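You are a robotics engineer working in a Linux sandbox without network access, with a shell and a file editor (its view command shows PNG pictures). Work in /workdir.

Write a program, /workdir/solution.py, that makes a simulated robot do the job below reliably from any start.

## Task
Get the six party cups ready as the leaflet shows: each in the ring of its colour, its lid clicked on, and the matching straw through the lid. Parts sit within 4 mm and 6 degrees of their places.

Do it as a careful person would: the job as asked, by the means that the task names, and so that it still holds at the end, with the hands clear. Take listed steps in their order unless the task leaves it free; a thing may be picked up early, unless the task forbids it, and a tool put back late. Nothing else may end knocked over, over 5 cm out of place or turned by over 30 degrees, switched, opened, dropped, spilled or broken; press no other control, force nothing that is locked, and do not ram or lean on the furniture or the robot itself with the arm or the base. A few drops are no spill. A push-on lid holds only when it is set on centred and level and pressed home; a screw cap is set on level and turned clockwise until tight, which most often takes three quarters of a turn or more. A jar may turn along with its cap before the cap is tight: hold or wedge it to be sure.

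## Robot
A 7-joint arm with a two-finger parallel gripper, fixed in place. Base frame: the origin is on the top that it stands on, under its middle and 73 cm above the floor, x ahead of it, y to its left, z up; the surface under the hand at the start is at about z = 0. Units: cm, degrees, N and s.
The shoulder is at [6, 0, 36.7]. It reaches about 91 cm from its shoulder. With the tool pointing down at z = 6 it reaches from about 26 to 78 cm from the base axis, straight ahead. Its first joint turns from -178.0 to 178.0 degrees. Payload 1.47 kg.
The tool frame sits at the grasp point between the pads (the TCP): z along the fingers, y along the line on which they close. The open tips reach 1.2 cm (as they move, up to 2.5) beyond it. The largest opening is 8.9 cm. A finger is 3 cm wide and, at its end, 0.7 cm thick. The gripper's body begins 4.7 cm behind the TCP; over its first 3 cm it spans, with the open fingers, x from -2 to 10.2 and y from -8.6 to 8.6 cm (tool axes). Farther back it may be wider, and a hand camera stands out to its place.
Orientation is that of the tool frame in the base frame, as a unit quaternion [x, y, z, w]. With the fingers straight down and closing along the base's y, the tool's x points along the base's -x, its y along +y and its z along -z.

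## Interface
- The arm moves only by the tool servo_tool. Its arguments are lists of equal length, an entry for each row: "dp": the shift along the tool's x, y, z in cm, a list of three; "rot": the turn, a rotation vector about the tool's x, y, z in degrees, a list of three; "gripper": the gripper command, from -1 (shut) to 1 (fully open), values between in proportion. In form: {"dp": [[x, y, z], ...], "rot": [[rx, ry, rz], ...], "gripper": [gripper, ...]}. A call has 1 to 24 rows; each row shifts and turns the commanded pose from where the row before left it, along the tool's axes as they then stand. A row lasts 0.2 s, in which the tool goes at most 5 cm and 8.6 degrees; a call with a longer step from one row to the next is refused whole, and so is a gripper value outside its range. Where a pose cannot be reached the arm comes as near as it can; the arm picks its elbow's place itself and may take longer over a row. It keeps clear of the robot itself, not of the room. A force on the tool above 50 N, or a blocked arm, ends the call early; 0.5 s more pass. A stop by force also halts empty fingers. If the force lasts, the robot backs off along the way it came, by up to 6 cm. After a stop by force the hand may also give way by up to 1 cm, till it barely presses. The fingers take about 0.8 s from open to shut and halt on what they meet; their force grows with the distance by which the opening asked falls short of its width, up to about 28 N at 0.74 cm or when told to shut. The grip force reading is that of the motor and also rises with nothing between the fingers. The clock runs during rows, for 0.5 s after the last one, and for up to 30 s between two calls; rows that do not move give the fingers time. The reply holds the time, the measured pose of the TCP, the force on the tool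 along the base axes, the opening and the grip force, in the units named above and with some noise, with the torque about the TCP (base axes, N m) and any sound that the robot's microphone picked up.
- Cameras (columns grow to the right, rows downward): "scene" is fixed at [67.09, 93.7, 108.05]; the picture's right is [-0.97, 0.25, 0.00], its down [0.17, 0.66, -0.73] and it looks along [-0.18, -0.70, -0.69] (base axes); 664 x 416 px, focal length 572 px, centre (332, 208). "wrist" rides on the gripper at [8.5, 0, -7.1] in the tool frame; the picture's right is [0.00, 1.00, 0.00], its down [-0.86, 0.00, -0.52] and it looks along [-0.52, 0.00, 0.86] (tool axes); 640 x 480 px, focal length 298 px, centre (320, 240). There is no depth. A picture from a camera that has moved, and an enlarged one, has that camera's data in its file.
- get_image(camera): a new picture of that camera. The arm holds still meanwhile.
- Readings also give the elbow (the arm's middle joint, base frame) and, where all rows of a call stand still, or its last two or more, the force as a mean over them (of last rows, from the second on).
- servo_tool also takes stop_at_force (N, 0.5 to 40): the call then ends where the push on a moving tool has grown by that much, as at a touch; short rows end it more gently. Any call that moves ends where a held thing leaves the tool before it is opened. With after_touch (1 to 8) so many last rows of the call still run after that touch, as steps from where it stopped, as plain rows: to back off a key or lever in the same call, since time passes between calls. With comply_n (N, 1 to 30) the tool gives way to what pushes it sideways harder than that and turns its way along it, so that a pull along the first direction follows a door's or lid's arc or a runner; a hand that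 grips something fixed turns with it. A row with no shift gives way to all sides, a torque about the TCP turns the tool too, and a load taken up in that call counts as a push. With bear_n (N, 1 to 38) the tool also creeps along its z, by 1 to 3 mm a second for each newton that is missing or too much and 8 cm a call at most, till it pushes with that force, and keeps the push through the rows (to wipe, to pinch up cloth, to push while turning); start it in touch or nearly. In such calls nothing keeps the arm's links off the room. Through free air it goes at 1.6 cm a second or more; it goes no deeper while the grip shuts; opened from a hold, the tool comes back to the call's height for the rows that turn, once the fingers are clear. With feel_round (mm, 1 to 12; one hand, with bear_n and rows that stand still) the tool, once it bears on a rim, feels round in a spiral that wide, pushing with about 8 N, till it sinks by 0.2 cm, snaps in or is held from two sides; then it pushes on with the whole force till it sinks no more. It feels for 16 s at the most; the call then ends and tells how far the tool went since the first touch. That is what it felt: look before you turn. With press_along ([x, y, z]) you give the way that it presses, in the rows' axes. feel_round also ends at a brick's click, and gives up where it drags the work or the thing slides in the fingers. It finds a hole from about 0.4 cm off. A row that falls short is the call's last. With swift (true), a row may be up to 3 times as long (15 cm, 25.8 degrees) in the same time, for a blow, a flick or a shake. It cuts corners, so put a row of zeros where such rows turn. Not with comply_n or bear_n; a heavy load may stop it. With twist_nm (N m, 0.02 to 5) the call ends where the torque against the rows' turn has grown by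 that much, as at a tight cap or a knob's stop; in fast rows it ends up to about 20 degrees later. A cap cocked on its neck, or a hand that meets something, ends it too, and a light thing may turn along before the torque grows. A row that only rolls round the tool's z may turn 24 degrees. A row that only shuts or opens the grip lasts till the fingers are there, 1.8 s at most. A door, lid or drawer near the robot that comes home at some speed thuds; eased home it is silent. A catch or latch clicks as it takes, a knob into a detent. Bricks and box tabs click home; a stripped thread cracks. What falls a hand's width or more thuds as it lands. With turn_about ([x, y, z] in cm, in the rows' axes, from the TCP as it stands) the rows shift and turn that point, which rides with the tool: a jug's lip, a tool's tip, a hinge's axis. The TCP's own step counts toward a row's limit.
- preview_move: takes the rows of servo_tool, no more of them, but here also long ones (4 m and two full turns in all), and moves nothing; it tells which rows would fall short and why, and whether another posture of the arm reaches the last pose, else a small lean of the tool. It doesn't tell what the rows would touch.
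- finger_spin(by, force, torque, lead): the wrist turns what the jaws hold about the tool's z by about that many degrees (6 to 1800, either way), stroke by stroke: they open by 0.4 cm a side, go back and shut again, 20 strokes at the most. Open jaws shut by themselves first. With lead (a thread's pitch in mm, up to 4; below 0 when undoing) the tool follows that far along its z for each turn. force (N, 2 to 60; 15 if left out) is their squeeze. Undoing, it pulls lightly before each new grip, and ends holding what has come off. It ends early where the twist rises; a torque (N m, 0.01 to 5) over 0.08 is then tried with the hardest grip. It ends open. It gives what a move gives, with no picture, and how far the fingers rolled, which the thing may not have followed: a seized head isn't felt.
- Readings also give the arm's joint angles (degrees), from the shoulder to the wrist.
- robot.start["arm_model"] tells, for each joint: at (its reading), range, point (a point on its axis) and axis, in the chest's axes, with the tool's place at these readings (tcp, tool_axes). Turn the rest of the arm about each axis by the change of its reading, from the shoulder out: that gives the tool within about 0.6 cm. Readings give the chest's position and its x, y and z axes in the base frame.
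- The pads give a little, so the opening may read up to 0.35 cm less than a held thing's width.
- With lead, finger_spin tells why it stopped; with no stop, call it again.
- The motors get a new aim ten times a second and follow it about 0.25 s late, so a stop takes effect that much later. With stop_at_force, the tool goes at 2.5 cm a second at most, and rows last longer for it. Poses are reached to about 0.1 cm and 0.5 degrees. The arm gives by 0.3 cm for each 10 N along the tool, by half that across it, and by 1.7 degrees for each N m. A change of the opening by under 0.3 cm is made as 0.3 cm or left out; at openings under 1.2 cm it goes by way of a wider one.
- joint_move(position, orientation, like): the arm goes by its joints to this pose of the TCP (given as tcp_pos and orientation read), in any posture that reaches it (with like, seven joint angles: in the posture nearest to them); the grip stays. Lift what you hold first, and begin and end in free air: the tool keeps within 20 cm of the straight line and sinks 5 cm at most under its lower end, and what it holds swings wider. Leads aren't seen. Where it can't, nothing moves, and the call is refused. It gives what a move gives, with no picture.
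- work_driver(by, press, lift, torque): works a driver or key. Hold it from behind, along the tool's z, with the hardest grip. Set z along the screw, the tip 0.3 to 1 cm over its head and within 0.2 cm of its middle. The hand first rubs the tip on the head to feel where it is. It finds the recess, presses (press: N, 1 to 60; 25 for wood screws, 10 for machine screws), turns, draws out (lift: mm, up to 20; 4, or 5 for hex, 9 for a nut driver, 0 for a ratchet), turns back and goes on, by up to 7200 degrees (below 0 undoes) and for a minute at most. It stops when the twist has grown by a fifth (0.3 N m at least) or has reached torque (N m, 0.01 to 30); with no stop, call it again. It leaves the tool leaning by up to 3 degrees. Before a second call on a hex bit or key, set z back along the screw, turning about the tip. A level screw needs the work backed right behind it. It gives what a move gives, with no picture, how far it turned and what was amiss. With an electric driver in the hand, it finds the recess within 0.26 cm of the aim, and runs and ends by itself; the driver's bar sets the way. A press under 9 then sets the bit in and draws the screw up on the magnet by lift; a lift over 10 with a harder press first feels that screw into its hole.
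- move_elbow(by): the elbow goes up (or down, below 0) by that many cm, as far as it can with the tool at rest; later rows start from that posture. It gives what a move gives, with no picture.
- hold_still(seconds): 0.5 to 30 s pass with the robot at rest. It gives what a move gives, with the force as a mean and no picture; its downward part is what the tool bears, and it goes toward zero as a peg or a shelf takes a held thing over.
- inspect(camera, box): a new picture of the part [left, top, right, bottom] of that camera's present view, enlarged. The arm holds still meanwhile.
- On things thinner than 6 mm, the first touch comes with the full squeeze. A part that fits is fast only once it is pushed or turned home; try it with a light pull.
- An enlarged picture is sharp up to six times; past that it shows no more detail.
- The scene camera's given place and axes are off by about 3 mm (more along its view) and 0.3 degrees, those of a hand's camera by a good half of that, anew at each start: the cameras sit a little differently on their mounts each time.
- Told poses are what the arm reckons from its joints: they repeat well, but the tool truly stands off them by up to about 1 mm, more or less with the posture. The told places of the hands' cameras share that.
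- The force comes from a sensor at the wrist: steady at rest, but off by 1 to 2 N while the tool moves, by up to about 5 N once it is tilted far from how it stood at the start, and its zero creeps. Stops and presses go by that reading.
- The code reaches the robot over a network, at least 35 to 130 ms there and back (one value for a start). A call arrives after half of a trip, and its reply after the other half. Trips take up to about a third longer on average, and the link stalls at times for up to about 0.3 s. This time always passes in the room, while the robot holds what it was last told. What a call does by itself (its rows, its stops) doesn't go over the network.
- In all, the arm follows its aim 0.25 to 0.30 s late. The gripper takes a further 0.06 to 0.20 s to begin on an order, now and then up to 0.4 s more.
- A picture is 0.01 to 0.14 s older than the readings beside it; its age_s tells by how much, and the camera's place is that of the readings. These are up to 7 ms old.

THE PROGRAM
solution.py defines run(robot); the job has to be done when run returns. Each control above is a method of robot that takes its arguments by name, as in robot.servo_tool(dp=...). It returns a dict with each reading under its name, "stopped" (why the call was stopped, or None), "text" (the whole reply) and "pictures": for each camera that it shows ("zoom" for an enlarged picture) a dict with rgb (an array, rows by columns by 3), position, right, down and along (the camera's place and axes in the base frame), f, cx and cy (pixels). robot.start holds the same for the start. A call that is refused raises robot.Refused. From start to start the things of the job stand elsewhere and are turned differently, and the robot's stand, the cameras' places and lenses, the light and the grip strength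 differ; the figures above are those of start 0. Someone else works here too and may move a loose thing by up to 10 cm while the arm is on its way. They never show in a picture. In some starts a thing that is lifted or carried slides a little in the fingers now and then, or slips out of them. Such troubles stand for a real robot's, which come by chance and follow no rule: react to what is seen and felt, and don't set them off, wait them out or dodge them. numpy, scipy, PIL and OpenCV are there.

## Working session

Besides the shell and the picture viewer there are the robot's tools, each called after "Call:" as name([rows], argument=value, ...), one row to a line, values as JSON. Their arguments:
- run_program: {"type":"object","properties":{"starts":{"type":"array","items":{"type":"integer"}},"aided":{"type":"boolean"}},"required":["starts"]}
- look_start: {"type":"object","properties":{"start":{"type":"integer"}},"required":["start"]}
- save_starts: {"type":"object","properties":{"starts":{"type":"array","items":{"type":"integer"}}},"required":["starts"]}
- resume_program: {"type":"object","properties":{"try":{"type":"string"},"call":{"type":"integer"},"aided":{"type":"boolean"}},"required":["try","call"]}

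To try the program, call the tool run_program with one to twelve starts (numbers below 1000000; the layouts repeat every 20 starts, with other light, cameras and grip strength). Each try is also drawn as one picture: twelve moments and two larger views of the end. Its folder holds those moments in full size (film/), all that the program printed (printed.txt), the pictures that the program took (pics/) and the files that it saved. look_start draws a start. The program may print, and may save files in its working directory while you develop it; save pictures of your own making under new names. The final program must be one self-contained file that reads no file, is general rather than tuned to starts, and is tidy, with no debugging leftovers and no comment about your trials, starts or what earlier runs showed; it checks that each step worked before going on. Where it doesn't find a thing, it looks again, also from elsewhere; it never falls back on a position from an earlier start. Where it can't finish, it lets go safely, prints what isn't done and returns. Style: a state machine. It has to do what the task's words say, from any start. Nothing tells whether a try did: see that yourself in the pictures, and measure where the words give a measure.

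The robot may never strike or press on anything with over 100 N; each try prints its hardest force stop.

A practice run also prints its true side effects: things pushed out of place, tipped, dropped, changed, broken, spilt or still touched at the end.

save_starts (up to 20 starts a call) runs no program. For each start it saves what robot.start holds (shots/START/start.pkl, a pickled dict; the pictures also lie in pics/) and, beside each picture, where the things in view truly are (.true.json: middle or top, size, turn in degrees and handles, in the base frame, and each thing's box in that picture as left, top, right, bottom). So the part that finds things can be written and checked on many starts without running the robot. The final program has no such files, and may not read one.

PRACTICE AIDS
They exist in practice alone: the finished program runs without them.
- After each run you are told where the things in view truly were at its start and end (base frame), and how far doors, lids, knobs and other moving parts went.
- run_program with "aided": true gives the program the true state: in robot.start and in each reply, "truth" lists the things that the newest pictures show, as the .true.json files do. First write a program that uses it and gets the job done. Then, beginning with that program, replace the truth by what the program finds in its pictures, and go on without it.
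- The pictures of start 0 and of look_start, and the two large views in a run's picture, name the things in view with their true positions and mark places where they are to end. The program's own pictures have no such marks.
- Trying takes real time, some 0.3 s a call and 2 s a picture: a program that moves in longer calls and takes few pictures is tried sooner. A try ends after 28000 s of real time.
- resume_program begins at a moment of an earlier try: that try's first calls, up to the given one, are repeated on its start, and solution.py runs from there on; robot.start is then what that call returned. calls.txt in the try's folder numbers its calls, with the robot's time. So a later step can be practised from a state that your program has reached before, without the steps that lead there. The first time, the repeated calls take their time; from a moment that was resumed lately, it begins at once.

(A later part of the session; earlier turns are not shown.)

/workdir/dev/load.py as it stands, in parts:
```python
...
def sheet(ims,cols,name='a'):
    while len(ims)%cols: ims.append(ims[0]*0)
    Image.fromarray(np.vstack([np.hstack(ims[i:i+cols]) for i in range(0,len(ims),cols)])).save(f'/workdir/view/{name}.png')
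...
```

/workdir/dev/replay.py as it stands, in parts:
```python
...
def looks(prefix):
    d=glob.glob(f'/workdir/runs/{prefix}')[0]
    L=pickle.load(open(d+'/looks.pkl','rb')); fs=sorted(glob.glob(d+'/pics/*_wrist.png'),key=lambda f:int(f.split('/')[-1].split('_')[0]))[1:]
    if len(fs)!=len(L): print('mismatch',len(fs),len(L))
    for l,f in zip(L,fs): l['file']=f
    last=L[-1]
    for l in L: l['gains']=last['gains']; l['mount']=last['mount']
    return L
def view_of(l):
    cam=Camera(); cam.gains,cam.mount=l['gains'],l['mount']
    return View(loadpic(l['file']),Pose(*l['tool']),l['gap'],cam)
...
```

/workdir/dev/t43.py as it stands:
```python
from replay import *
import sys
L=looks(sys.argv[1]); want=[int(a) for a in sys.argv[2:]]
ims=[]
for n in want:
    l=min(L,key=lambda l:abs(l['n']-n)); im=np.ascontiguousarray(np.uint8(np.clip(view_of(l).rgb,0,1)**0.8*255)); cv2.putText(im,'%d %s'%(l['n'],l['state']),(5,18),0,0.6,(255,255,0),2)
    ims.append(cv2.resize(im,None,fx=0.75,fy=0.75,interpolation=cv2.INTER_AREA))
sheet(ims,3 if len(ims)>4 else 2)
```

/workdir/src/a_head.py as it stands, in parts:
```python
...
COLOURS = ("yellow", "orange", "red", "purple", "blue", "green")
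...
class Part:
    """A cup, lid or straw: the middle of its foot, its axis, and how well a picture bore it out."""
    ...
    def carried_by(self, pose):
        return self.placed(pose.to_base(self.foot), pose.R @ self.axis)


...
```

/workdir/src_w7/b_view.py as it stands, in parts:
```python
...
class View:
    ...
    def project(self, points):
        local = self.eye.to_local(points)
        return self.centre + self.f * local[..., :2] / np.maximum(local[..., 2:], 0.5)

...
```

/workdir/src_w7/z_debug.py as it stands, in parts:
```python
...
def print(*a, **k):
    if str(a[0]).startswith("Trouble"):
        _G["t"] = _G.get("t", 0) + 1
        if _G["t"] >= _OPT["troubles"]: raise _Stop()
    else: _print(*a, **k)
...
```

Call:
run_program(starts=[240,241,242,243,244,245,246,247,248,249,250,251])

```text
start 240: the program ran to its end; ended at 929 s after 605 calls; force stops 0; side effects: none; picture: runs/034_start240/film.png
truly, at the start (base frame, cm): cup carrier middle [37.7, -2.4, 2.9], turned 148.0 degrees; party cup middle [50.6, 10.5, 4.9], turned -115.0 degrees; party straw middle [26.4, -34.2, 8.1], turned -138.0 degrees; party cup middle [52.1, 30.2, 4.6], turned 2.0 degrees; party straw middle [16.5, -43.0, 8.1], turned -138.0 degrees; party cup middle [73.8, 10.2, 4.9], turned 5.0 degrees; party straw middle [33.0, -28.4, 8.1], turned -138.0 degrees; party cup middle [42.8, 21.3, 4.6], turned -49.0 degrees; party straw middle [19.8, -40.1, 8.1], turned -138.0 degrees; party cup middle [73.0, 24.9, 4.6], turned 8.0 degrees; party straw middle [29.7, -31.3, 8.1], turned -138.0 degrees; party cup middle [67.5, 1.9, 4.9], turned 37.0 degrees; party straw middle [23.1, -37.2, 8.1], turned -138.0 degrees; cup lid middle [17.1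, -13.0, 1.7], turned -138.0 degrees; cup lid middle [10.1, -19.3, 1.7], turned -138.0 degrees; cup lid middle [3.1, -25.5, 1.7], turned -138.0 degrees
truly, at the end (base frame, cm): cup carrier middle [37.7, -2.4, 2.9], turned 148.0 degrees; party cup middle [42.5, -10.4, 6.5], turned -144.0 degrees; party straw middle [42.4, -10.3, 10.1], turned -35.0 degrees; party cup middle [35.4, -6.0, 6.5], turned -47.0 degrees; party straw middle [35.5, -6.1, 10.1], turned -42.0 degrees; party cup middle [28.5, -1.9, 6.5], turned -109.0 degrees; party straw middle [28.4, -1.9, 10.1], turned -176.0 degrees; party cup middle [46.8, -3.3, 6.5], turned -159.0 degrees; party straw middle [46.8, -3.3, 10.1], turned -73.0 degrees; party cup middle [39.8, 1.1, 6.5], turned 90.0 degrees; party straw middle [39.7, 1.1, 10.1], turned -89.0 degrees; party cup middle [33.0, 5.4, 6.5], turned 43.0 degrees; party straw middle [33.0, 5.4, 10.1], turned -8.0 degrees; cup lid middle [28.5, -1.9, 11.1], turned -109.0 degrees; cup lid middle [33.0, 5.4, 11.1], turned -63.0 degrees; cup lid middle [39.8, 1.1, 11.1], turned -48.0 degrees
All six cups are ready.

start 241: the program ran to its end; ended at 886 s after 577 calls; force stops 0; side effects: none; picture: runs/034_start241/film.png
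truly, at the start (base frame, cm): cup carrier middle [44.6, -4.6, 2.9], turned -131.0 degrees; party cup middle [72.8, 10.7, 4.9], turned 152.0 degrees; party straw middle [30.9, -31.3, 8.1], turned -135.0 degrees; party cup middle [69.4, 29.5, 4.9], turned -82.0 degrees; party straw middle [21.6, -40.7, 8.1], turned -135.0 degrees; party cup middle [51.3, 20.5, 4.9], turned 45.0 degrees; party straw middle [37.1, -25.1, 8.1], turned -135.0 degrees; party cup middle [63.6, 19.8, 4.9], turned 89.0 degrees; party straw middle [24.7, -37.6, 8.1], turned -135.0 degrees; party cup middle [65.2, 2.7, 4.9], turned 29.0 degrees; party straw middle [34.0, -28.2, 8.1], turned -135.0 degrees; party cup middle [55.5, 30.7, 4.9], turned -77.0 degrees; party straw middle [27.8, -34.4, 8.1], turned -135.0 degrees; cup lid middle [20.4, -10.7, 1.7], turned -135.0 degrees; cup lid middle [13.8, -17.3, 1.7], turned -135.0 degrees; cup lid middle [7.1, -24.0, 1.7], turned -135.0 degrees
truly, at the end (base frame, cm): cup carrier middle [44.6, -4.6, 2.9], turned -131.0 degrees; party cup middle [52.9, -1.1, 6.5], turned 153.0 degrees; party straw middle [53.0, -1.2, 10.1], turned -31.0 degrees; party cup middle [47.5, -7.3, 6.5], turned 153.0 degrees; party straw middle [47.5, -7.4, 10.1], turned -46.0 degrees; party cup middle [42.3, -13.3, 6.5], turned -1.0 degrees; party straw middle [42.4, -13.4, 10.1], turned -177.0 degrees; party cup middle [46.8, 4.4, 6.5], turned 74.0 degrees; party straw middle [46.7, 4.5, 10.1], turned -68.0 degrees; party cup middle [41.4, -1.8, 6.5], turned 34.0 degrees; party straw middle [41.3, -1.8, 10.1], turned -93.0 degrees; party cup middle [36.1, -8.0, 6.5], turned -124.0 degrees; party straw middle [36.1, -8.0, 10.1], turned -31.0 degrees; cup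 lid middle [47.5, -7.3, 11.1], turned -89.0 degrees; cup lid middle [36.1, -8.0, 11.1], turned -91.0 degrees; cup lid middle [46.8, 4.4, 11.1], turned -42.0 degrees
All six cups are ready.

start 242: the program ran to its end; ended at 997 s after 653 calls; force stops 0; side effects: none; picture: runs/034_start242/film.png
truly, at the start (base frame, cm): cup carrier middle [30.2, -23.8, 2.9], turned 172.0 degrees; party cup middle [39.0, -2.5, 4.9], turned 120.0 degrees; party straw middle [40.5, -55.3, 8.1], turned -90.0 degrees; party cup middle [18.7, 4.1, 4.9], turned 166.0 degrees; party straw middle [40.5, -68.5, 8.1], turned -90.0 degrees; party cup middle [27.6, 5.0, 4.9], turned 2.0 degrees; party straw middle [40.5, -46.5, 8.1], turned -90.0 degrees; party cup middle [46.4, 8.5, 4.9], turned -81.0 degrees; party straw middle [40.5, -64.1, 8.1], turned -90.0 degrees; party cup middle [43.2, 19.2, 4.6], turned 92.0 degrees; party straw middle [40.5, -50.9, 8.1], turned -90.0 degrees; party cup middle [24.6, -7.5, 4.9], turned 2.0 degrees; party straw middle [40.5, -59.7, 8.1], turned -90.0 degrees; cup lid middle [18.5, -48.1, 1.7], turned -90.0 degrees; cup lid middle [18.5, -57.5, 1.7], turned -90.0 degrees; cup lid middle [18.5, -66.9, 1.7], turned -90.0 degrees
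truly, at the end (base frame, cm): cup carrier middle [30.3, -23.8, 2.9], turned 172.0 degrees; party cup middle [37.9, -28.9, 6.5], turned 91.0 degrees; party straw middle [37.8, -28.9, 10.1], turned -48.0 degrees; party cup middle [29.6, -27.9, 6.5], turned 126.0 degrees; party straw middle [41.9, -39.8, 0.4], turned 61.0 degrees; party cup middle [21.6, -26.8, 6.5], turned -73.0 degrees; party straw middle [21.7, -26.8, 10.1], turned -88.0 degrees; party cup middle [39.1, -20.7, 6.5], turned -142.0 degrees; party straw middle [39.1, -20.7, 10.1], turned -114.0 degrees; party cup middle [30.9, -19.6, 6.5], turned 15.0 degrees; party straw middle [30.9, -19.6, 10.1], turned -74.0 degrees; party cup middle [22.8, -18.5, 6.5], turned -34.0 degrees; party straw middle [22.8, -18.5, 10.1], turned 72.0 degrees; cup lid middle [21.6, -26.8, 11.1], turned -67.0 degrees; cup lid middle [22.8, -18.5, 11.1], turned -81.0 degrees; cup lid middle [39.1, -20.7, 11.1], turned -22.0 degrees
All six cups are ready.

start 243: the program ran to its end; ended at 938 s after 603 calls; force stops 0; side effects: none; picture: runs/034_start243/film.png
truly, at the start (base frame, cm): cup carrier middle [37.6, -4.3, 2.9], turned -140.0 degrees; party cup middle [70.7, 9.0, 4.9], turned 164.0 degrees; party straw middle [25.9, -34.7, 8.1], turned -138.0 degrees; party cup middle [60.5, 3.2, 4.9], turned -92.0 degrees; party straw middle [16.1, -43.5, 8.1], turned -138.0 degrees; party cup middle [53.6, 32.0, 4.6], turned -139.0 degrees; party straw middle [32.5, -28.9, 8.1], turned -138.0 degrees; party cup middle [79.5, 17.5, 4.7], turned -12.0 degrees; party straw middle [19.4, -40.6, 8.1], turned -138.0 degrees; party cup middle [71.6, 23.4, 4.9], turned 122.0 degrees; party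 straw middle [29.2, -31.8, 8.1], turned -138.0 degrees; party cup middle [60.5, 22.0, 4.9], turned -118.0 degrees; party straw middle [22.7, -37.7, 8.1], turned -138.0 degrees; cup lid middle [16.6, -13.5, 1.7], turned -138.0 degrees; cup lid middle [9.6, -19.8, 1.7], turned -138.0 degrees; cup lid middle [2.6, -26.1, 1.7], turned -138.0 degrees
truly, at the end (base frame, cm): cup carrier middle [37.6, -4.3, 2.9], turned -140.0 degrees; party cup middle [46.6, -2.2, 6.5], turned -135.0 degrees; party straw middle [46.7, -2.2, 10.1], turned -25.0 degrees; party cup middle [40.2, -7.5, 6.5], turned -129.0 degrees; party straw middle [40.1, -7.5, 10.1], turned -40.0 degrees; party cup middle [34.0, -12.9, 6.5], turned 159.0 degrees; party straw middle [34.0, -13.0, 10.1], turned 178.0 degrees; party cup middle [41.1, 4.2, 6.5], turned -123.0 degrees; party straw middle [41.2, 4.3, 10.1], turned -55.0 degrees; party cup middle [34.9, -1.1, 6.5], turned -29.0 degrees; party straw middle [34.8, -1.1, 10.1], turned -90.0 degrees; party cup middle [28.7, -6.3, 6.5], turned -158.0 degrees; party straw middle [28.8, -6.3, 10.1], turned -18.0 degrees; cup lid middle [40.2, -7.5, 11.1], turned -117.0 degrees; cup lid middle [28.7, -6.3, 11.1], turned -90.0 degrees; cup lid middle [34.9, -1.1, 11.1], turned -45.0 degrees
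All six cups are ready.

start 244: the program ran to its end; ended at 950 s after 593 calls; force stops 0; side effects: none; picture: runs/034_start244/film.png
truly, at the start (base frame, cm): cup carrier middle [27.5, 2.5, 2.9], turned -94.0 degrees; party cup middle [16.1, 45.7, 4.7], turned 156.0 degrees; party straw middle [38.1, -24.8, 8.1], turned -89.0 degrees; party cup middle [31.2, 45.1, 4.9], turned -157.0 degrees; party straw middle [38.2, -38.0, 8.1], turned -89.0 degrees; party cup middle [15.9, 34.3, 4.6], turned -11.0 degrees; party straw middle [38.0, -16.0, 8.1], turned -89.0 degrees; party cup middle [16.1, 25.7, 4.7], turned -103.0 degrees; party straw middle [38.1, -33.6, 8.1], turned -89.0 degrees; party cup middle [42.2, 43.0, 4.9], turned 7.0 degrees; party straw middle [38.0, -20.4, 8.1], turned -89.0 degrees; party cup middle [29.1, 33.7, 4.9], turned -149.0 degrees; party straw middle [38.1, -29.2, 8.1], turned -89.0 degrees; cup lid middle [16.0, -17.8, 1.7], turned -89.0 degrees; cup lid middle [16.1, -27.2, 1.7], turned -89.0 degrees; cup lid middle [28.2, -17.5, 1.7], turned -3.0 degrees
truly, at the end (base frame, cm): cup carrier middle [27.5, 2.5, 2.9], turned -94.0 degrees; party cup middle [32.3, 10.5, 6.5], turned 134.0 degrees; party straw middle [32.3, 10.6, 10.1], turned 8.0 degrees; party cup middle [31.9, 2.2, 6.5], turned -168.0 degrees; party straw middle [31.8, 2.2, 10.1], turned -9.0 degrees; party cup middle [31.2, -6.0, 6.5], turned -102.0 degrees; party straw middle [31.1, -5.9, 10.1], turned -41.0 degrees; party cup middle [23.8, 10.9, 6.5], turned -130.0 degrees; party straw middle [23.9, 10.9, 10.1], turned -13.0 degrees; party cup middle [23.4, 2.7, 6.5], turned 17.0 degrees; party straw middle [23.5, 2.7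, 10.1], turned -51.0 degrees; party cup middle [22.7, -5.3, 6.5], turned 123.0 degrees; party straw middle [22.7, -5.3, 10.1], turned -19.0 degrees; cup lid middle [31.9, 2.2, 11.1], turned -36.0 degrees; cup lid middle [22.7, -5.3, 11.1], turned -36.0 degrees; cup lid middle [23.4, 2.7, 11.1], turned -16.0 degrees
All six cups are ready.

start 245: the program ran to its end; ended at 1077 s after 664 calls; force stops 0; side effects: none; picture: runs/034_start245/film.png
truly, at the start (base frame, cm): cup carrier middle [35.4, -9.9, 2.9], turned -135.0 degrees; party cup middle [67.4, -0.9, 4.6], turned -102.0 degrees; party straw middle [23.8, -38.4, 8.1], turned -135.0 degrees; party cup middle [53.6, 0.2, 4.9], turned 21.0 degrees; party straw middle [14.5, -47.7, 8.1], turned -135.0 degrees; party cup middle [45.7, 23.6, 4.6], turned 135.0 degrees; party straw middle [30.0, -32.2, 8.1], turned -135.0 degrees; party cup middle [60.5, 10.1, 4.9], turned 125.0 degrees; party straw middle [17.6, -44.6, 8.1], turned -135.0 degrees; party cup middle [71.8, 9.4, 4.9], turned 27.0 degrees; party straw middle [26.9, -35.3, 8.1], turned -135.0 degrees; party cup middle [49.1, 12.9, 4.9], turned -140.0 degrees; party straw middle [20.7, -41.5, 8.1], turned -135.0 degrees; cup lid middle [13.4, -17.8, 1.7], turned -135.0 degrees; cup lid middle [6.7, -24.4, 1.7], turned -135.0 degrees; cup lid middle [0.1, -31.0, 1.7], turned -135.0 degrees
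truly, at the end (base frame, cm): cup carrier middle [35.4, -9.9, 2.9], turned -135.0 degrees; party cup middle [44.1, -7.0, 6.5], turned -180.0 degrees; party straw middle [44.0, -7.0, 10.1], turned -25.0 degrees; party cup middle [38.3, -12.8, 6.5], turned 31.0 degrees; party straw middle [38.2, -12.8, 10.1], turned -45.0 degrees; party cup middle [32.5, -18.6, 6.5], turned 70.0 degrees; party straw middle [32.5, -18.6, 10.1], turned -51.0 degrees; party cup middle [38.3, -1.1, 6.5], turned 118.0 degrees; party straw middle [38.3, -1.1, 10.1], turned -62.0 degrees; party cup middle [32.5, -7.0, 6.5], turned -68.0 degrees; party straw middle [32.4, -6.9, 10.1], turned -90.0 degrees; party cup middle [26.7, -12.8, 6.5], turned 171.0 degrees; party straw middle [26.7, -12.7, 10.1], turned -46.0 degrees; cup lid middle [38.3, -12.8, 11.1], turned -80.0 degrees; cup lid middle [26.7, -12.8, 11.1], turned -80.0 degrees; cup lid middle [32.5, -7.0, 11.1], turned -52.0 degrees
All six cups are ready.

start 246: the program ran to its end; ended at 965 s after 616 calls; force stops 0; side effects: none; picture: runs/034_start246/film.png
truly, at the start (base frame, cm): cup carrier middle [50.6, -2.6, 2.9], turned -129.0 degrees; party cup middle [76.4, 8.1, 4.6], turned -22.0 degrees; party straw middle [33.2, -28.1, 8.1], turned -139.0 degrees; party cup middle [73.9, 34.7, 4.9], turned -156.0 degrees; party straw middle [23.3, -36.9, 8.1], turned -139.0 degrees; party cup middle [51.1, 25.3, 4.9], turned -40.0 degrees; party straw middle [39.8, -22.3, 8.1], turned -139.0 degrees; party cup middle [58.3, 32.9, 4.9], turned -120.0 degrees; party straw middle [26.6, -34.0, 8.1], turned -139.0 degrees; party cup middle [82.0, 26.6, 4.9], turned -113.0 degrees; party cup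 middle [58.2, 19.4, 4.9], turned -168.0 degrees; party straw middle [29.9, -31.1, 8.1], turned -139.0 degrees; cup lid middle [24.0, -6.9, 1.7], turned -139.0 degrees; cup lid middle [17.0, -13.1, 1.7], turned -139.0 degrees; cup lid middle [9.9, -19.3, 1.7], turned -139.0 degrees; cup lid middle [30.6, -14.4, 1.7], turned -139.0 degrees
truly, at the end (base frame, cm): cup carrier middle [50.6, -2.6, 2.9], turned -129.0 degrees; party cup middle [58.9, 1.1, 6.5], turned 70.0 degrees; party straw middle [58.8, 1.1, 10.1], turned -172.0 degrees; party cup middle [53.8, -5.3, 6.5], turned 62.0 degrees; party straw middle [53.7, -5.2, 10.1], turned -36.0 degrees; party cup middle [48.9, -11.7, 6.5], turned -76.0 degrees; party straw middle [48.8, -11.6, 10.1], turned -166.0 degrees; party cup middle [52.6, 6.4, 6.5], turned -141.0 degrees; party straw middle [52.5, 6.5, 10.1], turned -73.0 degrees; party cup middle [47.1, 0.0, 6.5], turned 144.0 degrees; party straw middle [47.0, 0.0, 10.1], turned -97.0 degrees; party cup middle [42.3, -6.5, 6.5], turned 162.0 degrees; party straw middle [42.3, -6.5, 10.1], turned -31.0 degrees; cup lid middle [53.8, -5.3, 11.1], turned -107.0 degrees; cup lid middle [42.3, -6.5, 11.1], turned -110.0 degrees; cup lid middle [52.6, 6.4, 11.1], turned -47.0 degrees
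All six cups are ready.

start 247: the program ran to its end; ended at 1053 s after 705 calls; force stops 0; side effects: none; picture: runs/034_start247/film.png
truly, at the start (base frame, cm): cup carrier middle [42.2, 1.2, 2.9], turned -29.0 degrees; party cup middle [48.8, 26.8, 4.6], turned -145.0 degrees; party straw middle [34.1, -26.8, 8.1], turned -135.0 degrees; party cup middle [82.1, 26.2, 4.9], turned -120.0 degrees; party straw middle [24.7, -36.1, 8.1], turned -135.0 degrees; party cup middle [68.5, 17.7, 4.9], turned 47.0 degrees; party straw middle [40.3, -20.6, 8.1], turned -135.0 degrees; party cup middle [71.6, 35.6, 4.9], turned -18.0 degrees; party straw middle [27.8, -33.0, 8.1], turned -135.0 degrees; party cup middle [59.0, 34.4, 4.9], turned -4.0 degrees; party straw middle [37.2, -23.7, 8.1], turned -135.0 degrees; party cup middle [55.9, 16.8, 4.9], turned -99.0 degrees; party straw middle [30.9, -29.9, 8.1], turned -135.0 degrees; cup lid middle [23.7, -6.1, 1.7], turned -135.0 degrees; cup lid middle [17.0, -12.7, 1.7], turned -135.0 degrees; cup lid middle [10.3, -19.4, 1.7], turned -135.0 degrees
truly, at the end (base frame, cm): cup carrier middle [42.3, 1.2, 2.9], turned -29.0 degrees; party cup middle [37.0, 8.9, 6.5], turned 178.0 degrees; party straw middle [36.9, 8.8, 10.1], turned -160.0 degrees; party cup middle [44.2, 5.0, 6.5], turned 158.0 degrees; party straw middle [44.2, 4.9, 10.1], turned -32.0 degrees; party cup middle [51.4, 0.8, 6.5], turned 25.0 degrees; party straw middle [51.3, 0.8, 10.1], turned -59.0 degrees; party cup middle [33.2, 1.6, 6.5], turned 63.0 degrees; party straw middle [33.1, 1.5, 10.1], turned -79.0 degrees; party cup middle [40.0, -2.5, 6.5], turned -26.0 degrees; party straw middle [40.0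, -2.5, 10.1], turned -96.0 degrees; party cup middle [47.2, -6.4, 6.5], turned -94.0 degrees; party straw middle [47.2, -6.5, 10.1], turned -33.0 degrees; cup lid middle [44.2, 5.0, 11.1], turned -80.0 degrees; cup lid middle [37.0, 8.9, 11.1], turned -90.0 degrees; cup lid middle [40.0, -2.5, 11.1], turned -77.0 degrees
All six cups are ready.

start 248: the program ran to its end; ended at 902 s after 583 calls; force stops 0; side effects: none; picture: runs/034_start248/film.png
truly, at the start (base frame, cm): cup carrier middle [52.0, 1.9, 2.9], turned -147.0 degrees; party cup middle [70.5, 25.8, 4.9], turned -68.0 degrees; party straw middle [38.0, -24.3, 8.1], turned -135.0 degrees; party cup middle [73.3, 39.3, 4.9], turned -51.0 degrees; party straw middle [28.6, -33.6, 8.1], turned -135.0 degrees; party cup middle [68.5, 15.4, 4.9], turned -135.0 degrees; party straw middle [44.2, -18.0, 8.1], turned -135.0 degrees; party cup middle [84.9, 16.4, 4.6], turned -1.0 degrees; party straw middle [31.7, -30.5, 8.1], turned -135.0 degrees; party cup middle [80.5, 31.4, 4.9], turned 10.0 degrees; party straw middle [41.1, -21.2, 8.1], turned -135.0 degrees; party cup middle [61.6, 39.2, 4.7], turned 157.0 degrees; party straw middle [34.9, -27.4, 8.1], turned -135.0 degrees; cup lid middle [27.5, -3.6, 1.7], turned -135.0 degrees; cup lid middle [20.9, -10.3, 1.7], turned -135.0 degrees; cup lid middle [14.2, -16.9, 1.7], turned -135.0 degrees
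truly, at the end (base frame, cm): cup carrier middle [52.0, 1.9, 2.9], turned -147.0 degrees; party cup middle [61.2, 2.8, 6.5], turned -86.0 degrees; party straw middle [61.1, 2.7, 10.1], turned -154.0 degrees; party cup middle [54.3, -1.8, 6.5], turned 164.0 degrees; party straw middle [54.2, -1.8, 10.1], turned -17.0 degrees; party cup middle [47.4, -6.1, 6.5], turned -126.0 degrees; party straw middle [47.4, -6.0, 10.1], turned -165.0 degrees; party cup middle [56.7, 9.8, 6.5], turned -113.0 degrees; party straw middle [56.6, 9.9, 10.1], turned -73.0 degrees; party cup middle [49.9, 5.4, 6.5], turned -134.0 degrees; party straw middle [49.8, 5.4, 10.1], turned -98.0 degrees; party cup middle [43.0, 0.9, 6.5], turned -165.0 degrees; party straw middle [42.9, 0.9, 10.1], turned -152.0 degrees; cup lid middle [54.3, -1.8, 11.1], turned -114.0 degrees; cup lid middle [43.0, 0.9, 11.1], turned -112.0 degrees; cup lid middle [49.9, 5.4, 11.1], turned -65.0 degrees
All six cups are ready.

start 249: the program ran to its end; ended at 934 s after 611 calls; force stops 0; side effects: none; picture: runs/034_start249/film.png
truly, at the start (base frame, cm): cup carrier middle [37.5, -4.6, 2.9], turned -138.0 degrees; party cup middle [71.8, 3.5, 4.6], turned -179.0 degrees; party straw middle [27.4, -34.9, 8.1], turned -135.0 degrees; party cup middle [65.1, 22.9, 4.9], turned -71.0 degrees; party straw middle [18.0, -44.2, 8.1], turned -135.0 degrees; party cup middle [57.4, 7.9, 4.9], turned -40.0 degrees; party straw middle [33.6, -28.6, 8.1], turned -135.0 degrees; party cup middle [46.4, 20.8, 4.9], turned 84.0 degrees; party straw middle [21.1, -41.1, 8.1], turned -135.0 degrees; party cup middle [74.3, 18.2, 4.9], turned 1.0 degrees; party straw middle [30.5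, -31.8, 8.1], turned -135.0 degrees; party cup middle [53.1, 31.6, 4.6], turned 150.0 degrees; party straw middle [24.2, -38.0, 8.1], turned -135.0 degrees; cup lid middle [16.9, -14.2, 1.7], turned -135.0 degrees; cup lid middle [10.2, -20.9, 1.7], turned -135.0 degrees; cup lid middle [3.6, -27.5, 1.7], turned -135.0 degrees
truly, at the end (base frame, cm): cup carrier middle [37.5, -4.6, 2.9], turned -138.0 degrees; party cup middle [46.3, -2.2, 6.5], turned 52.0 degrees; party straw middle [46.4, -2.2, 10.1], turned -4.0 degrees; party cup middle [40.2, -7.8, 6.5], turned -81.0 degrees; party straw middle [40.2, -7.7, 10.1], turned -44.0 degrees; party cup middle [34.2, -13.0, 6.5], turned -73.0 degrees; party straw middle [34.2, -13.1, 10.1], turned -52.0 degrees; party cup middle [40.9, 3.9, 6.5], turned 55.0 degrees; party straw middle [40.8, 3.8, 10.1], turned -54.0 degrees; party cup middle [34.6, -1.4, 6.5], turned -116.0 degrees; party straw middle [34.7, -1.5, 10.1], turned -87.0 degrees; party cup middle [28.5, -6.9, 6.5], turned 93.0 degrees; party straw middle [28.4, -6.9, 10.1], turned -32.0 degrees; cup lid middle [40.2, -7.8, 11.1], turned -90.0 degrees; cup lid middle [28.5, -6.9, 11.1], turned -67.0 degrees; cup lid middle [34.6, -1.4, 11.1], turned -47.0 degrees
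All six cups are ready.

start 250: the program ran to its end; ended at 1025 s after 686 calls; force stops 0; side effects: none; picture: runs/034_start250/film.png
truly, at the start (base frame, cm): cup carrier middle [38.9, -6.4, 2.9], turned -135.0 degrees; party cup middle [60.5, -1.4, 4.9], turned -98.0 degrees; party straw middle [26.7, -33.2, 8.1], turned -135.0 degrees; party cup middle [49.5, 10.9, 4.9], turned -40.0 degrees; party straw middle [17.4, -42.5, 8.1], turned -135.0 degrees; party cup middle [40.3, 18.9, 4.6], turned 45.0 degrees; party straw middle [33.0, -27.0, 8.1], turned -135.0 degrees; party cup middle [48.9, 24.4, 4.9], turned -34.0 degrees; party straw middle [20.5, -39.4, 8.1], turned -135.0 degrees; party cup middle [71.1, 5.3, 4.9], turned -15.0 degrees; party straw middle [29.9, -30.1, 8.1], turned -135.0 degrees; party cup middle [65.6, 25.8, 4.9], turned 0.0 degrees; party straw middle [23.6, -36.3, 8.1], turned -135.0 degrees; cup lid middle [16.3, -12.6, 1.7], turned -135.0 degrees; cup lid middle [9.7, -19.2, 1.7], turned -135.0 degrees; cup lid middle [3.0, -25.8, 1.7], turned -135.0 degrees
truly, at the end (base frame, cm): cup carrier middle [38.9, -6.4, 2.9], turned -135.0 degrees; party cup middle [47.7, -3.5, 6.5], turned -90.0 degrees; party straw middle [47.7, -3.5, 10.1], turned -35.0 degrees; party cup middle [41.8, -9.5, 6.5], turned -44.0 degrees; party straw middle [41.8, -9.4, 10.1], turned -39.0 degrees; party cup middle [36.0, -15.2, 6.5], turned -22.0 degrees; party straw middle [35.9, -15.1, 10.1], turned -28.0 degrees; party cup middle [41.9, 2.3, 6.5], turned -64.0 degrees; party straw middle [41.8, 2.4, 10.1], turned -64.0 degrees; party cup middle [36.0, -3.5, 6.5], turned -63.0 degrees; party straw middle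 [35.9, -3.5, 10.1], turned -146.0 degrees; party cup middle [30.3, -9.2, 6.5], turned 26.0 degrees; party straw middle [30.3, -9.2, 10.1], turned -36.0 degrees; cup lid middle [41.8, -9.5, 11.1], turned -120.0 degrees; cup lid middle [30.3, -9.2, 11.1], turned -88.0 degrees; cup lid middle [36.0, -3.5, 11.1], turned -41.0 degrees
All six cups are ready.

start 251: the program ran to its end; ended at 1036 s after 677 calls; force stops 0; side effects: none; picture: runs/034_start251/film.png
truly, at the start (base frame, cm): cup carrier middle [43.6, 2.0, 2.9], turned -135.0 degrees; party cup middle [73.8, 16.1, 4.9], turned -66.0 degrees; party straw middle [34.4, -27.8, 8.1], turned -135.0 degrees; party cup middle [69.5, 6.9, 4.9], turned 49.0 degrees; party straw middle [25.1, -37.1, 8.1], turned -135.0 degrees; party cup middle [62.7, 11.7, 4.9], turned -73.0 degrees; party straw middle [40.7, -21.6, 8.1], turned -135.0 degrees; party cup middle [50.6, 24.2, 4.9], turned -129.0 degrees; party straw middle [28.2, -34.0, 8.1], turned -135.0 degrees; party cup middle [65.7, 40.1, 4.9], turned 53.0 degrees; party straw middle [37.5, -24.7, 8.1], turned -135.0 degrees; party cup middle [61.5, 30.7, 4.9], turned 89.0 degrees; party straw middle [31.3, -30.9, 8.1], turned -135.0 degrees; cup lid middle [24.0, -7.1, 1.7], turned -135.0 degrees; cup lid middle [17.3, -13.8, 1.7], turned -135.0 degrees; cup lid middle [10.7, -20.4, 1.7], turned -135.0 degrees
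truly, at the end (base frame, cm): cup carrier middle [43.6, 2.0, 2.9], turned -135.0 degrees; party cup middle [52.4, 4.7, 6.5], turned -7.0 degrees; party straw middle [52.5, 4.7, 10.1], turned -144.0 degrees; party cup middle [46.6, -0.9, 6.5], turned 59.0 degrees; party straw middle [46.6, -0.8, 10.1], turned -11.0 degrees; party cup middle [40.8, -6.9, 6.5], turned -110.0 degrees; party straw middle [40.9, -6.9, 10.1], turned -166.0 degrees; party cup middle [46.6, 10.8, 6.5], turned -153.0 degrees; party straw middle [46.7, 10.8, 10.1], turned -61.0 degrees; party cup middle [40.6, 4.9, 6.5], turned -81.0 degrees; party straw middle [40.5, 4.9, 10.1], turned -86.0 degrees; party cup middle [35.0, -0.8, 6.5], turned 100.0 degrees; party straw middle [34.9, -0.8, 10.1], turned -30.0 degrees; cup lid middle [46.6, -0.9, 11.1], turned -73.0 degrees; cup lid middle [35.0, -0.8, 11.1], turned -93.0 degrees; cup lid middle [40.6, 4.9, 11.1], turned -31.0 degrees
All six cups are ready.
```

```bash
cd /workdir; python3 dev/sum.py 034 | cut -c1-220; grep -n "straw', 'orange" runs/034_start242/trace.txt | head -40
```

```text
034_start240 rel 18 catch 000000 snap 17 pinch 7:1.5 2:1.0 2:0.6 7:1.3 6:1.3 5:0.9 cpu 134 | All six cups are ready.
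      #594 inspect green straw
034_start241 rel 18 catch 000000 snap 21 pinch 2:0.6 1:0.7 8:0.2 1:0.9 5:0.9 1:0.8 cpu 135 | All six cups are ready.
      #566 inspect green straw
034_start242 rel 18 catch 000000 snap 20 pinch 8:0.2 3:1.1 3:0.8 4:0.9 2:0.8 4:1.1 cpu 162 | All six cups are ready.
      #218 take orange lid: the lid is not where it was
            found lid [ 22.8  -50.78   0.55] tilt 0.9 s0.93 [0.01 0.01 1.  ] 
      #304 carry purple lid: the move was stopped: stopped in row 10: the held thing left the tool
      #306 recover purple lid: the lid has left the fingers
            found lid [ 23.37 -44.74   0.55] tilt 1.1 s0.91 [-0.01  0.02  1.  ] 
      #630 inspect green straw
034_start243 rel 18 catch 000000 snap 21 pinch 5:1.4 2:0.6 4:0.8 2:0.8 2:1.1 2:0.6 cpu 143 | All six cups are ready.
      #68 take orange cup: the fingers met something at the orange cup
      #591 inspect green straw
034_start244 rel 18 catch 000000 snap 19 pinch 1:0.7 1:0.6 2:0.7 3:1.2 2:1.1 2:1.0 cpu 144 | All six cups are ready.
      #47 take yellow cup: the fingers met something at the yellow cup
      #576 inspect green straw
034_start245 rel 18 catch 000000 snap 22 pinch 3:0.6 1:0.7 8:0.1 7:1.3 2:1.5 2:0.7 2:0.9 cpu 159 | All six cups are ready.
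      #480 carry red straw: the red straw has left the fingers
            found red straw [ 24.02 -38.37   0.43] tilt 1.0 s0.61 [-0.01 -0.02  1.  ] 
      #652 inspect green straw
034_start246 rel 18 catch 000000 snap 20 pinch 1:0.7 1:0.8 1:0.8 8:1.9 6:0.8 2:0.7 cpu 152 | All six cups are ready.
      #360 take green lid: the lid is not where it was
            found lid [ 14.24 -22.79   0.56] tilt 1.1 s0.89 [-0.01  0.01  1.  ] 
      #605 inspect green straw
034_start247 rel 18 catch 000000 snap 23 pinch 8:0.1 4:0.7 8:0.0 4:0.9 1:1.0 1:0.9 1:0.8 2:0.6 1:0.9 cpu 169 | All six cups are ready.
      #350 take green lid: the lid is not where it was
            found lid [ 23.23 -25.63   0.61] tilt 0.7 s0.95 [-0.01 -0.01  1.  ] 
      #426 carry yellow straw: the yellow straw has left the fingers
            found yellow straw [ 40.36 -20.51   0.54] tilt 0.4 s0.69 [-0.    0.01  1.  ] 
      #457 carry yellow straw: the yellow straw has left the fingers
            found yellow straw [ 40.28 -20.48   0.43] tilt 0.1 s0.85 [0. 0. 1.] 
      #496 carry yellow straw: the yellow straw has left the fingers
            found yellow straw [ 40.23 -20.71   0.38] tilt 0.6 s0.77 [0.   0.01 1.  ] 
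      #694 inspect green straw
034_start248 rel 18 catch 100000 snap 20 pinch 1:0.6 1:1.7 2:0.6 1:0.8 2:0.7 1:0.6 cpu 146 | All six cups are ready.
      #442 thread_straw orange straw: the straw missed the hole
      #571 inspect green straw
034_start249 rel 18 catch 000000 snap 18 pinch 9:1.3 5:1.2 1:1.1 1:0.7 3:0.7 1:0.6 cpu 139 | All six cups are ready.
      #589 inspect green straw
034_start250 rel 18 catch 001000 snap 19 pinch 1:1.1 3:0.9 8:0.4 1:0.7 8:0.0 3:0.9 8:0.1 6:1.2 cpu 160 | All six cups are ready.
            found lid [ 10.05 -32.85   0.59] tilt 0.9 s0.87 [0.   0.02 1.  ] 
      #551 carry blue straw: the blue straw has left the fingers
            found blue straw [ 29.89 -30.06   0.6 ] tilt 0.2 s1.00 [-0. -0.  1.] 
      #624 carry green straw: the green straw has left the fingers
            found green straw [ 20.48 -39.41   0.63] tilt 0.7 s1.00 [-0.01  0.01  1.  ] 
      #673 inspect green straw
034_start251 rel 18 catch 000010 snap 19 pinch 8:0.2 8:0.0 4:1.0 6:1.1 5:1.0 4:0.7 4:0.7 cpu 159 | All six cups are ready.
      #43 take yellow cup: the fingers met something at the yellow cup
      #252 carry red lid: the move was stopped: stopped in row 8: the held thing left the tool
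      #254 recover red lid: the lid has left the fingers
            found lid [ 27.95 -20.01   0.57] tilt 2.8 s0.82 [0.05 0.   1.  ] 
      #481 carry orange straw: the orange straw has left the fingers
            found orange straw [ 25.   -37.22   0.48] tilt 0.3 s0.87 [0.01 0.   1.  ] 
      #666 inspect green straw
647:== approach ('straw', 'orange') cpu 108
653:== take ('straw', 'orange') cpu 109
667:== carry ('straw', 'orange') cpu 109
675:== line_up ('straw', 'orange') cpu 111
677:== aim_straw ('straw', 'orange') cpu 111
683:== aim_straw ('straw', 'orange') cpu 113
689:== aim_straw ('straw', 'orange') cpu 114
695:== thread_straw ('straw', 'orange') cpu 115
704:== release ('straw', 'orange') cpu 115
709:== choose ('straw', 'orange') cpu 116
```

View /workdir/runs/034_start242/film.png

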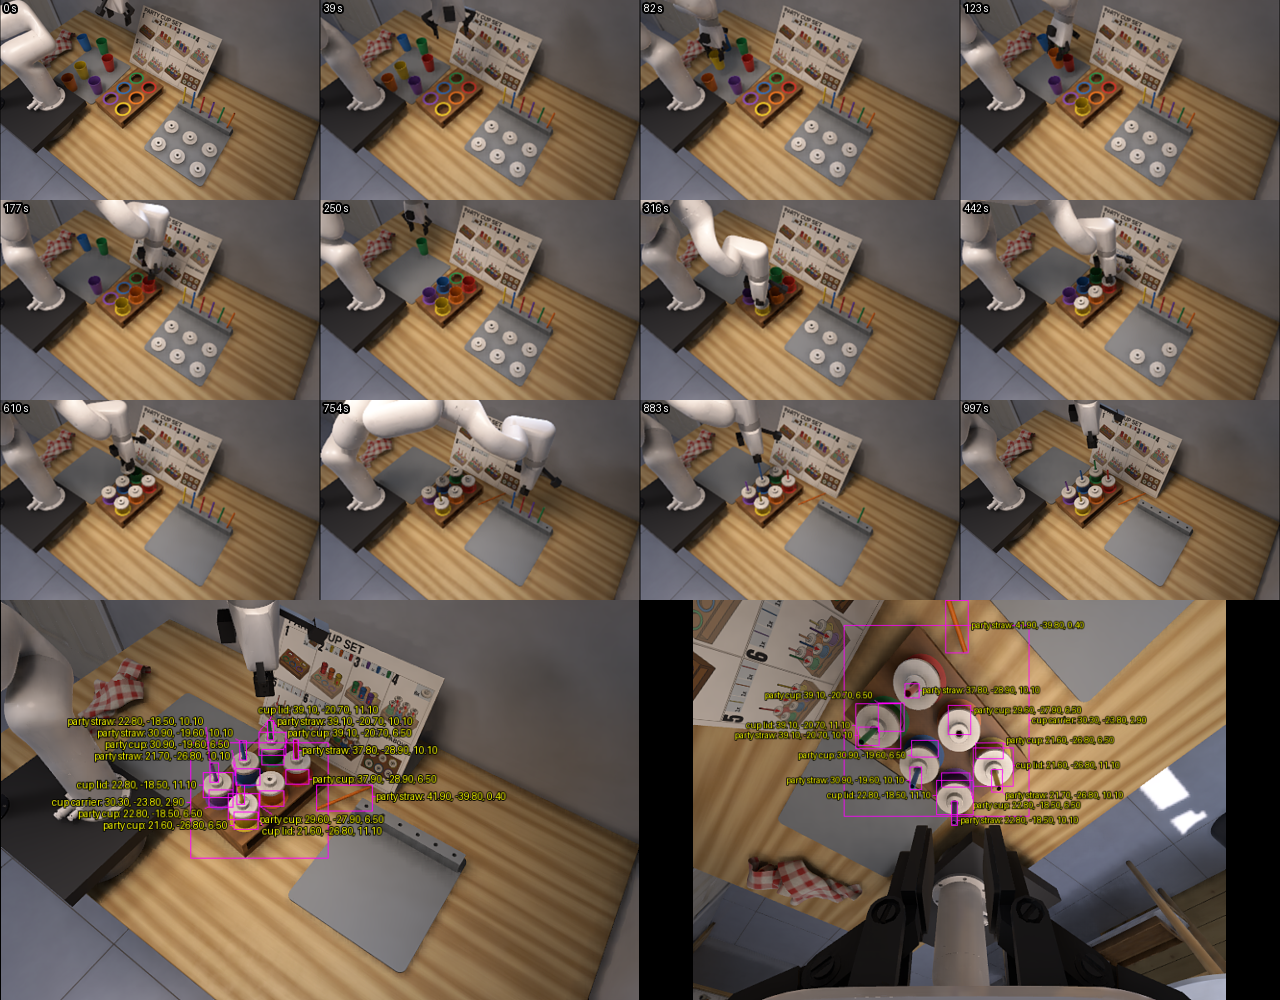

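```bash
cd /workdir; sed -n 647,709p runs/034_start242/trace.txt | cut -c1-170; grep -A60 "== inspect" runs/034_start242/trace.txt | grep -E "check_|pict" | cut -c1-130
```

```text
== approach ('straw', 'orange') cpu 108
   #458 servo n13 t695 p[ 31.62 -45.98  22.89] F[-0.3 -1.2 -1.1] g2.61/0.0 q[-47  12 -13 122  -3  37 -73] 
   #460 servo n13 t698 p[ 40.73 -65.68  21.84] F[-0.4 -1.5 -1.3] g2.61/0.0 q[ -59   50   -1   68  -13   46 -142] 
   #461 picture
   locate orange straw [ 40.57 -68.7    0.58] tilt 0.3 s0.99  True
   grasp orange straw lean -20 at 14.2 grounded False errand False cost 1.98
== take ('straw', 'orange') cpu 109
   #462 servo n4 t700 p[ 40.62 -66.91  18.93] F[-0.3 -1.3 -1.2] g2.61/0.0 q[ -60   54   -1   64  -13   44 -142] 
   #463 servo n11 t703 p[ 40.48 -68.43  14.78] F[-0.7 -1.  -0.9] g2.61/0.1 q[ -61   62   -1   58  -13   43 -143] 
   #464 picture
   locate orange straw [ 40.52 -68.26   0.55] tilt 0.3 s0.88  True
   #465 servo n2 t704 p[ 40.6  -68.05  14.79] F[-0.4 -1.3 -1.1] g2.61/0.0 q[ -60   60   -1   60  -13   42 -142] 
   #466 servo n2 t705 p[ 40.61 -67.99  14.69] F[-0.5 -1.2 -1.4] g2.61/0.1 q[ -60   61   -1   60  -13   42 -142] 
   #467 servo n1 t706 p[ 40.58 -67.94  14.67] F[-0.4 -1.2 -1.3] g1.39/0.0 q[ -60   60   -1   60  -13   42 -142] 
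   #468 servo n1 t707 p[ 40.57 -67.93  14.67] F[-0.4 -1.2 -1.4] g0.76/0.0 q[ -60   60   -1   60  -13   42 -142] 
   #469 servo n1 t708 p[ 40.57 -67.93  14.66] F[-0.4 -1.2 -1.4] g1.35/0.1 q[ -60   60   -1   60  -13   42 -142] 
   #470 servo n1 t709 p[ 40.57 -67.93  14.66] F[-0.4 -1.2 -1.3] g0.76/0.4 q[ -60   60   -1   60  -13   42 -142] 
   #471 servo n1 t710 p[ 40.57 -67.93  14.66] F[-0.4 -1.2 -1.4] g1.35/0.0 q[ -60   60   -1   60  -13   42 -142] 
   #472 servo n1 t712 p[ 40.57 -67.93  14.66] F[-0.4 -1.2 -1.4] g0.76/1.1 q[ -60   60   -1   60  -13   42 -142] 
   #473 servo n6 t714 p[ 40.57 -67.89  22.09] F[-0.4 -1.  -1.4] g0.76/0.6 q[ -61   54    0   59  -13   49 -144] 
== carry ('straw', 'orange') cpu 109
   #475 servo n14 t718 p[ 28.35 -41.24  33.77] F[-0.2 -1.3 -1.3] g0.76/0.9 q[ -58  -10    0  131  -13   46 -127] 
   #477 servo n13 t721 p[ 29.49 -34.41  33.77] F[ 0.2 -1.2 -1.3] g0.76/0.3 q[-58  -8   5 123  -4  68 -65] 
   #479 servo n13 t724 p[ 29.6  -27.89  33.72] F[ 0.  -0.8 -1.1] g0.76/1.1 q[-58  -4   8 118   0  86  -1] 
   #480 picture
   check_hold orange straw [ 4.25 -0.07 13.5 ] tilt 161.8 s0.84 axis [-17.86   0.54 -54.44]  True
   check_carrier [ 30.3  -23.75] 172.4 s0.76 True
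   check_placed lid [ 29.71 -27.86  10.02] tilt 0.9 s0.88  True
== line_up ('straw', 'orange') cpu 111
   #481 servo n2 t727 p[ 29.89 -27.96  33.69] F[ 0.1 -0.8 -1.4] g0.76/1.1 q[-57  -5   8 119   0  84   0] 
== aim_straw ('straw', 'orange') cpu 111
   #482 servo n5 t728 p[ 29.24 -30.67  27.98] F[ 0.1 -0.8 -1.2] g0.76/0.4 q[-58   2   6 121  -1  75  -2] 
   #483 picture
   check_hold orange straw [ 3.97 -0.05 14.97] tilt 164.6 s0.80 axis [-15.25   0.33 -55.23]  True
   check_placed lid [ 29.68 -27.85  10.05] tilt 0.4 s0.88  True
   upper end 14.65 
== aim_straw ('straw', 'orange') cpu 113
   #484 servo n2 t731 p[ 29.06 -30.54  29.29] F[-0.1 -0.8 -1.4] g0.76/0.3 q[-58  -2   6 123  -1  74  -2] 
   #485 picture
   check_hold orange straw [ 3.73 -0.06 16.17] tilt 166.6 s0.80 axis [-13.23   0.32 -55.75]  True
   check_placed lid [ 29.72 -27.85  10.07] tilt 0.2 s0.86  True
   upper end 15.20 
== aim_straw ('straw', 'orange') cpu 114
   #486 servo n2 t733 p[ 28.85 -30.4   30.45] F[ 0.  -1.  -1.2] g0.76/0.1 q[-58  -5   5 124   0  74  -3] 
   #487 picture
   check_hold orange straw [ 3.73 -0.06 16.19] tilt 166.7 s0.83 axis [-13.22   0.26 -55.75]  True
   check_placed lid [ 29.71 -27.87  10.08] tilt 0.4 s0.87  True
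   upper end 16.10 
== thread_straw ('straw', 'orange') cpu 115
   #488 servo n2 t736 p[ 30.18 -28.37  30.04] F[-0.2 -1.  -1.3] g0.76/0.8 q[-56  -6   7 126   0  73   0] 
   #489 servo n2 t737 p[ 30.01 -28.25  29.44] F[-0.1 -0.9 -1.3] g0.76/0.2 q[-56  -6   7 128   0  72   0] 
   #490 servo n2 t738 p[ 29.97 -28.16  29.43] F[-0.2 -1.  -1.2] g0.76/0.6 q[-56  -6   7 128   1  72   0] 
   #491 servo n11 t740 p[ 29.62 -27.76  28.35] F[ 0.  -0.9 -1.2] g0.76/0.5 q[-56  -7   6 130   1  70   0] 
   #492 servo n8 t743 p[ 29.74 -27.94  27.33] F[-0.1 -1.1 -0.9] g0.76/0.5 q[-56  -5   6 130   0  68   0] 
   #493 picture
   upper end 15.40 
   #494 servo n20 t747 p[ 29.74 -28.02  18.79] F[-0.2 -1.1 -1.4] g0.76/0.6 q[-55   4   6 136  -1  54   1] 
== release ('straw', 'orange') cpu 115
   #495 servo n1 t748 p[ 29.74 -28.02  18.78] F[-0.2 -1.  -1.3] g2.57/0.0 q[-55   4   6 136  -1  54   1] 
   #496 servo n5 t750 p[ 29.7  -27.99  26.28] F[-0.3 -0.8 -1.3] g2.57/0.0 q[-55  -4   5 131   0  67   0] 
   #497 picture
   check_placed orange straw [ 29.69 -27.99   2.73] tilt 0.8 s0.50  True
== choose ('straw', 'orange') cpu 116
   #633 picture
   #637 picture
   #641 picture
   check_carrier [ 30.25 -23.77] 172.3 s0.78 True
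   check_placed yellow straw [ 21.68 -26.88   2.5 ] tilt 0.1 s0.68  True
   check_placed orange straw [ 29.64 -28.01   2.73] tilt 0.8 s0.50  False
   #645 picture
   #648 picture
   #651 picture
   check_placed orange straw [ 28.84 -27.09   2.87] tilt 7.0 s0.30  True
   check_placed red straw [ 37.8  -28.83   2.58] tilt 0.3 s0.91  True
   check_placed purple straw [ 22.65 -18.67   2.63] tilt 0.8 s0.73  True
   check_placed blue straw [ 30.92 -19.6    2.73] tilt 0.3 s0.87  True
   check_placed green straw [ 38.88 -20.51   2.65] tilt 1.1 s0.94  True
```

```bash
cd /workdir/dev; python3 t43.py 034_start242 480 483 485 487 493 497
```

```text
(no output)
```

View /workdir/view/a.png

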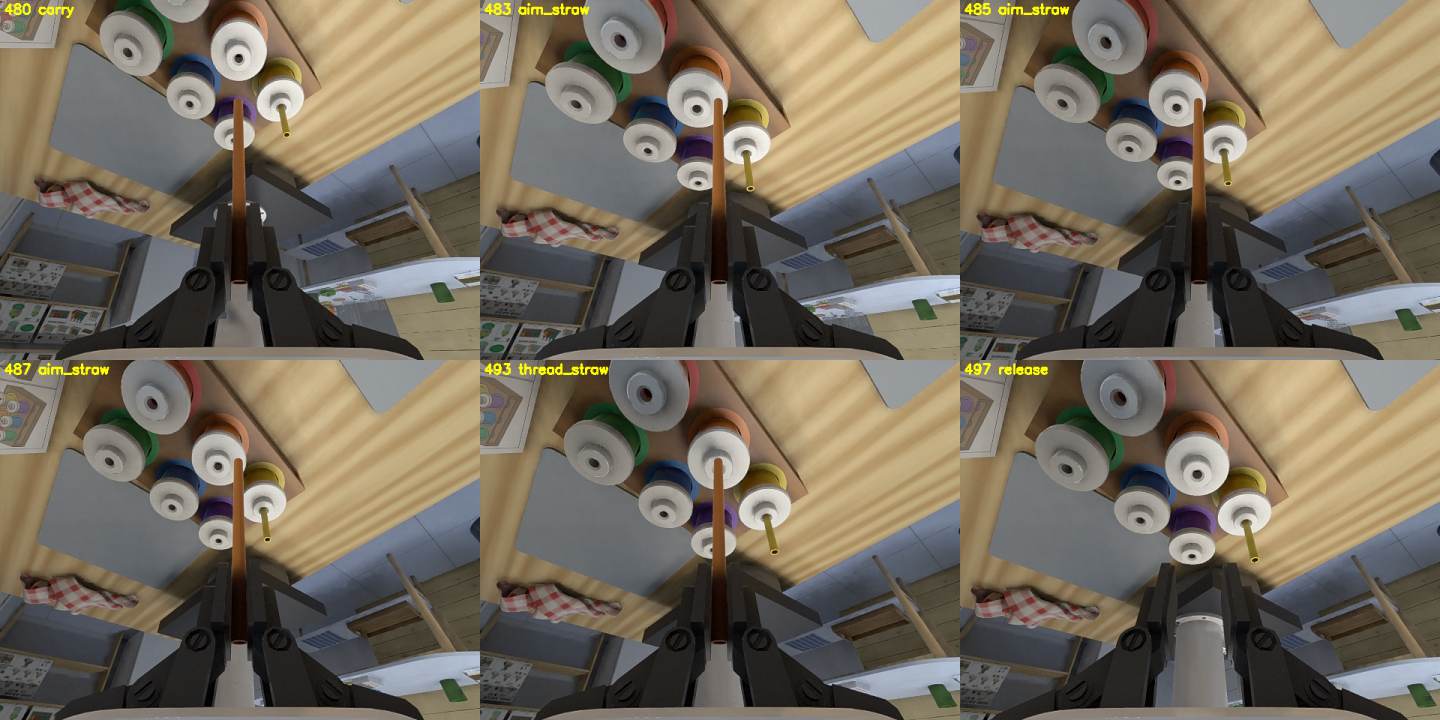

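```bash
cd /workdir/dev; cat > t53.py <<'E'
from replay import *
import re
rows=[]
for d in sorted(glob.glob('/workdir/runs/034_*')):
    run=d.split('/')[-1]; L=looks(run)
    for l in L:
        if l['state']=='aim_straw' and l['held']:
            rows.append((run,l))
pickle.dump(rows,open('/tmp/aim.pkl','wb')); print(len(rows))
ims=[]
for c in COLOURS:
    strip=[]
    for run,l in rows:
        if l['held']['colour']==c and len(strip)<15:
            v=view_of(l); s=Part(**l['held']).carried_by(v.tool); uv=v.project(s.top)
            im=np.uint8(np.clip(v.rgb,0,1)**0.6*255); x,y=int(uv[0]),int(uv[1])
            p=cv2.copyMakeBorder(im,200,200,200,200,cv2.BORDER_CONSTANT)[y+200-90:y+200+50,x+200-30:x+200+30]
            p=cv2.resize(p,None,fx=2,fy=2,interpolation=cv2.INTER_CUBIC); cv2.line(p,(0,180),(15,180),(0,255,255),1); cv2.putText(p,'%s %d'%(run[-3:],l['n']),(2,12),0,0.45,(255,255,0),1); strip.append(p)
    while len(strip)<15: strip.append(strip[0]*0)
    ims+=strip
sheet(ims,15)
E
python3 t53.py
```

```text
75
```

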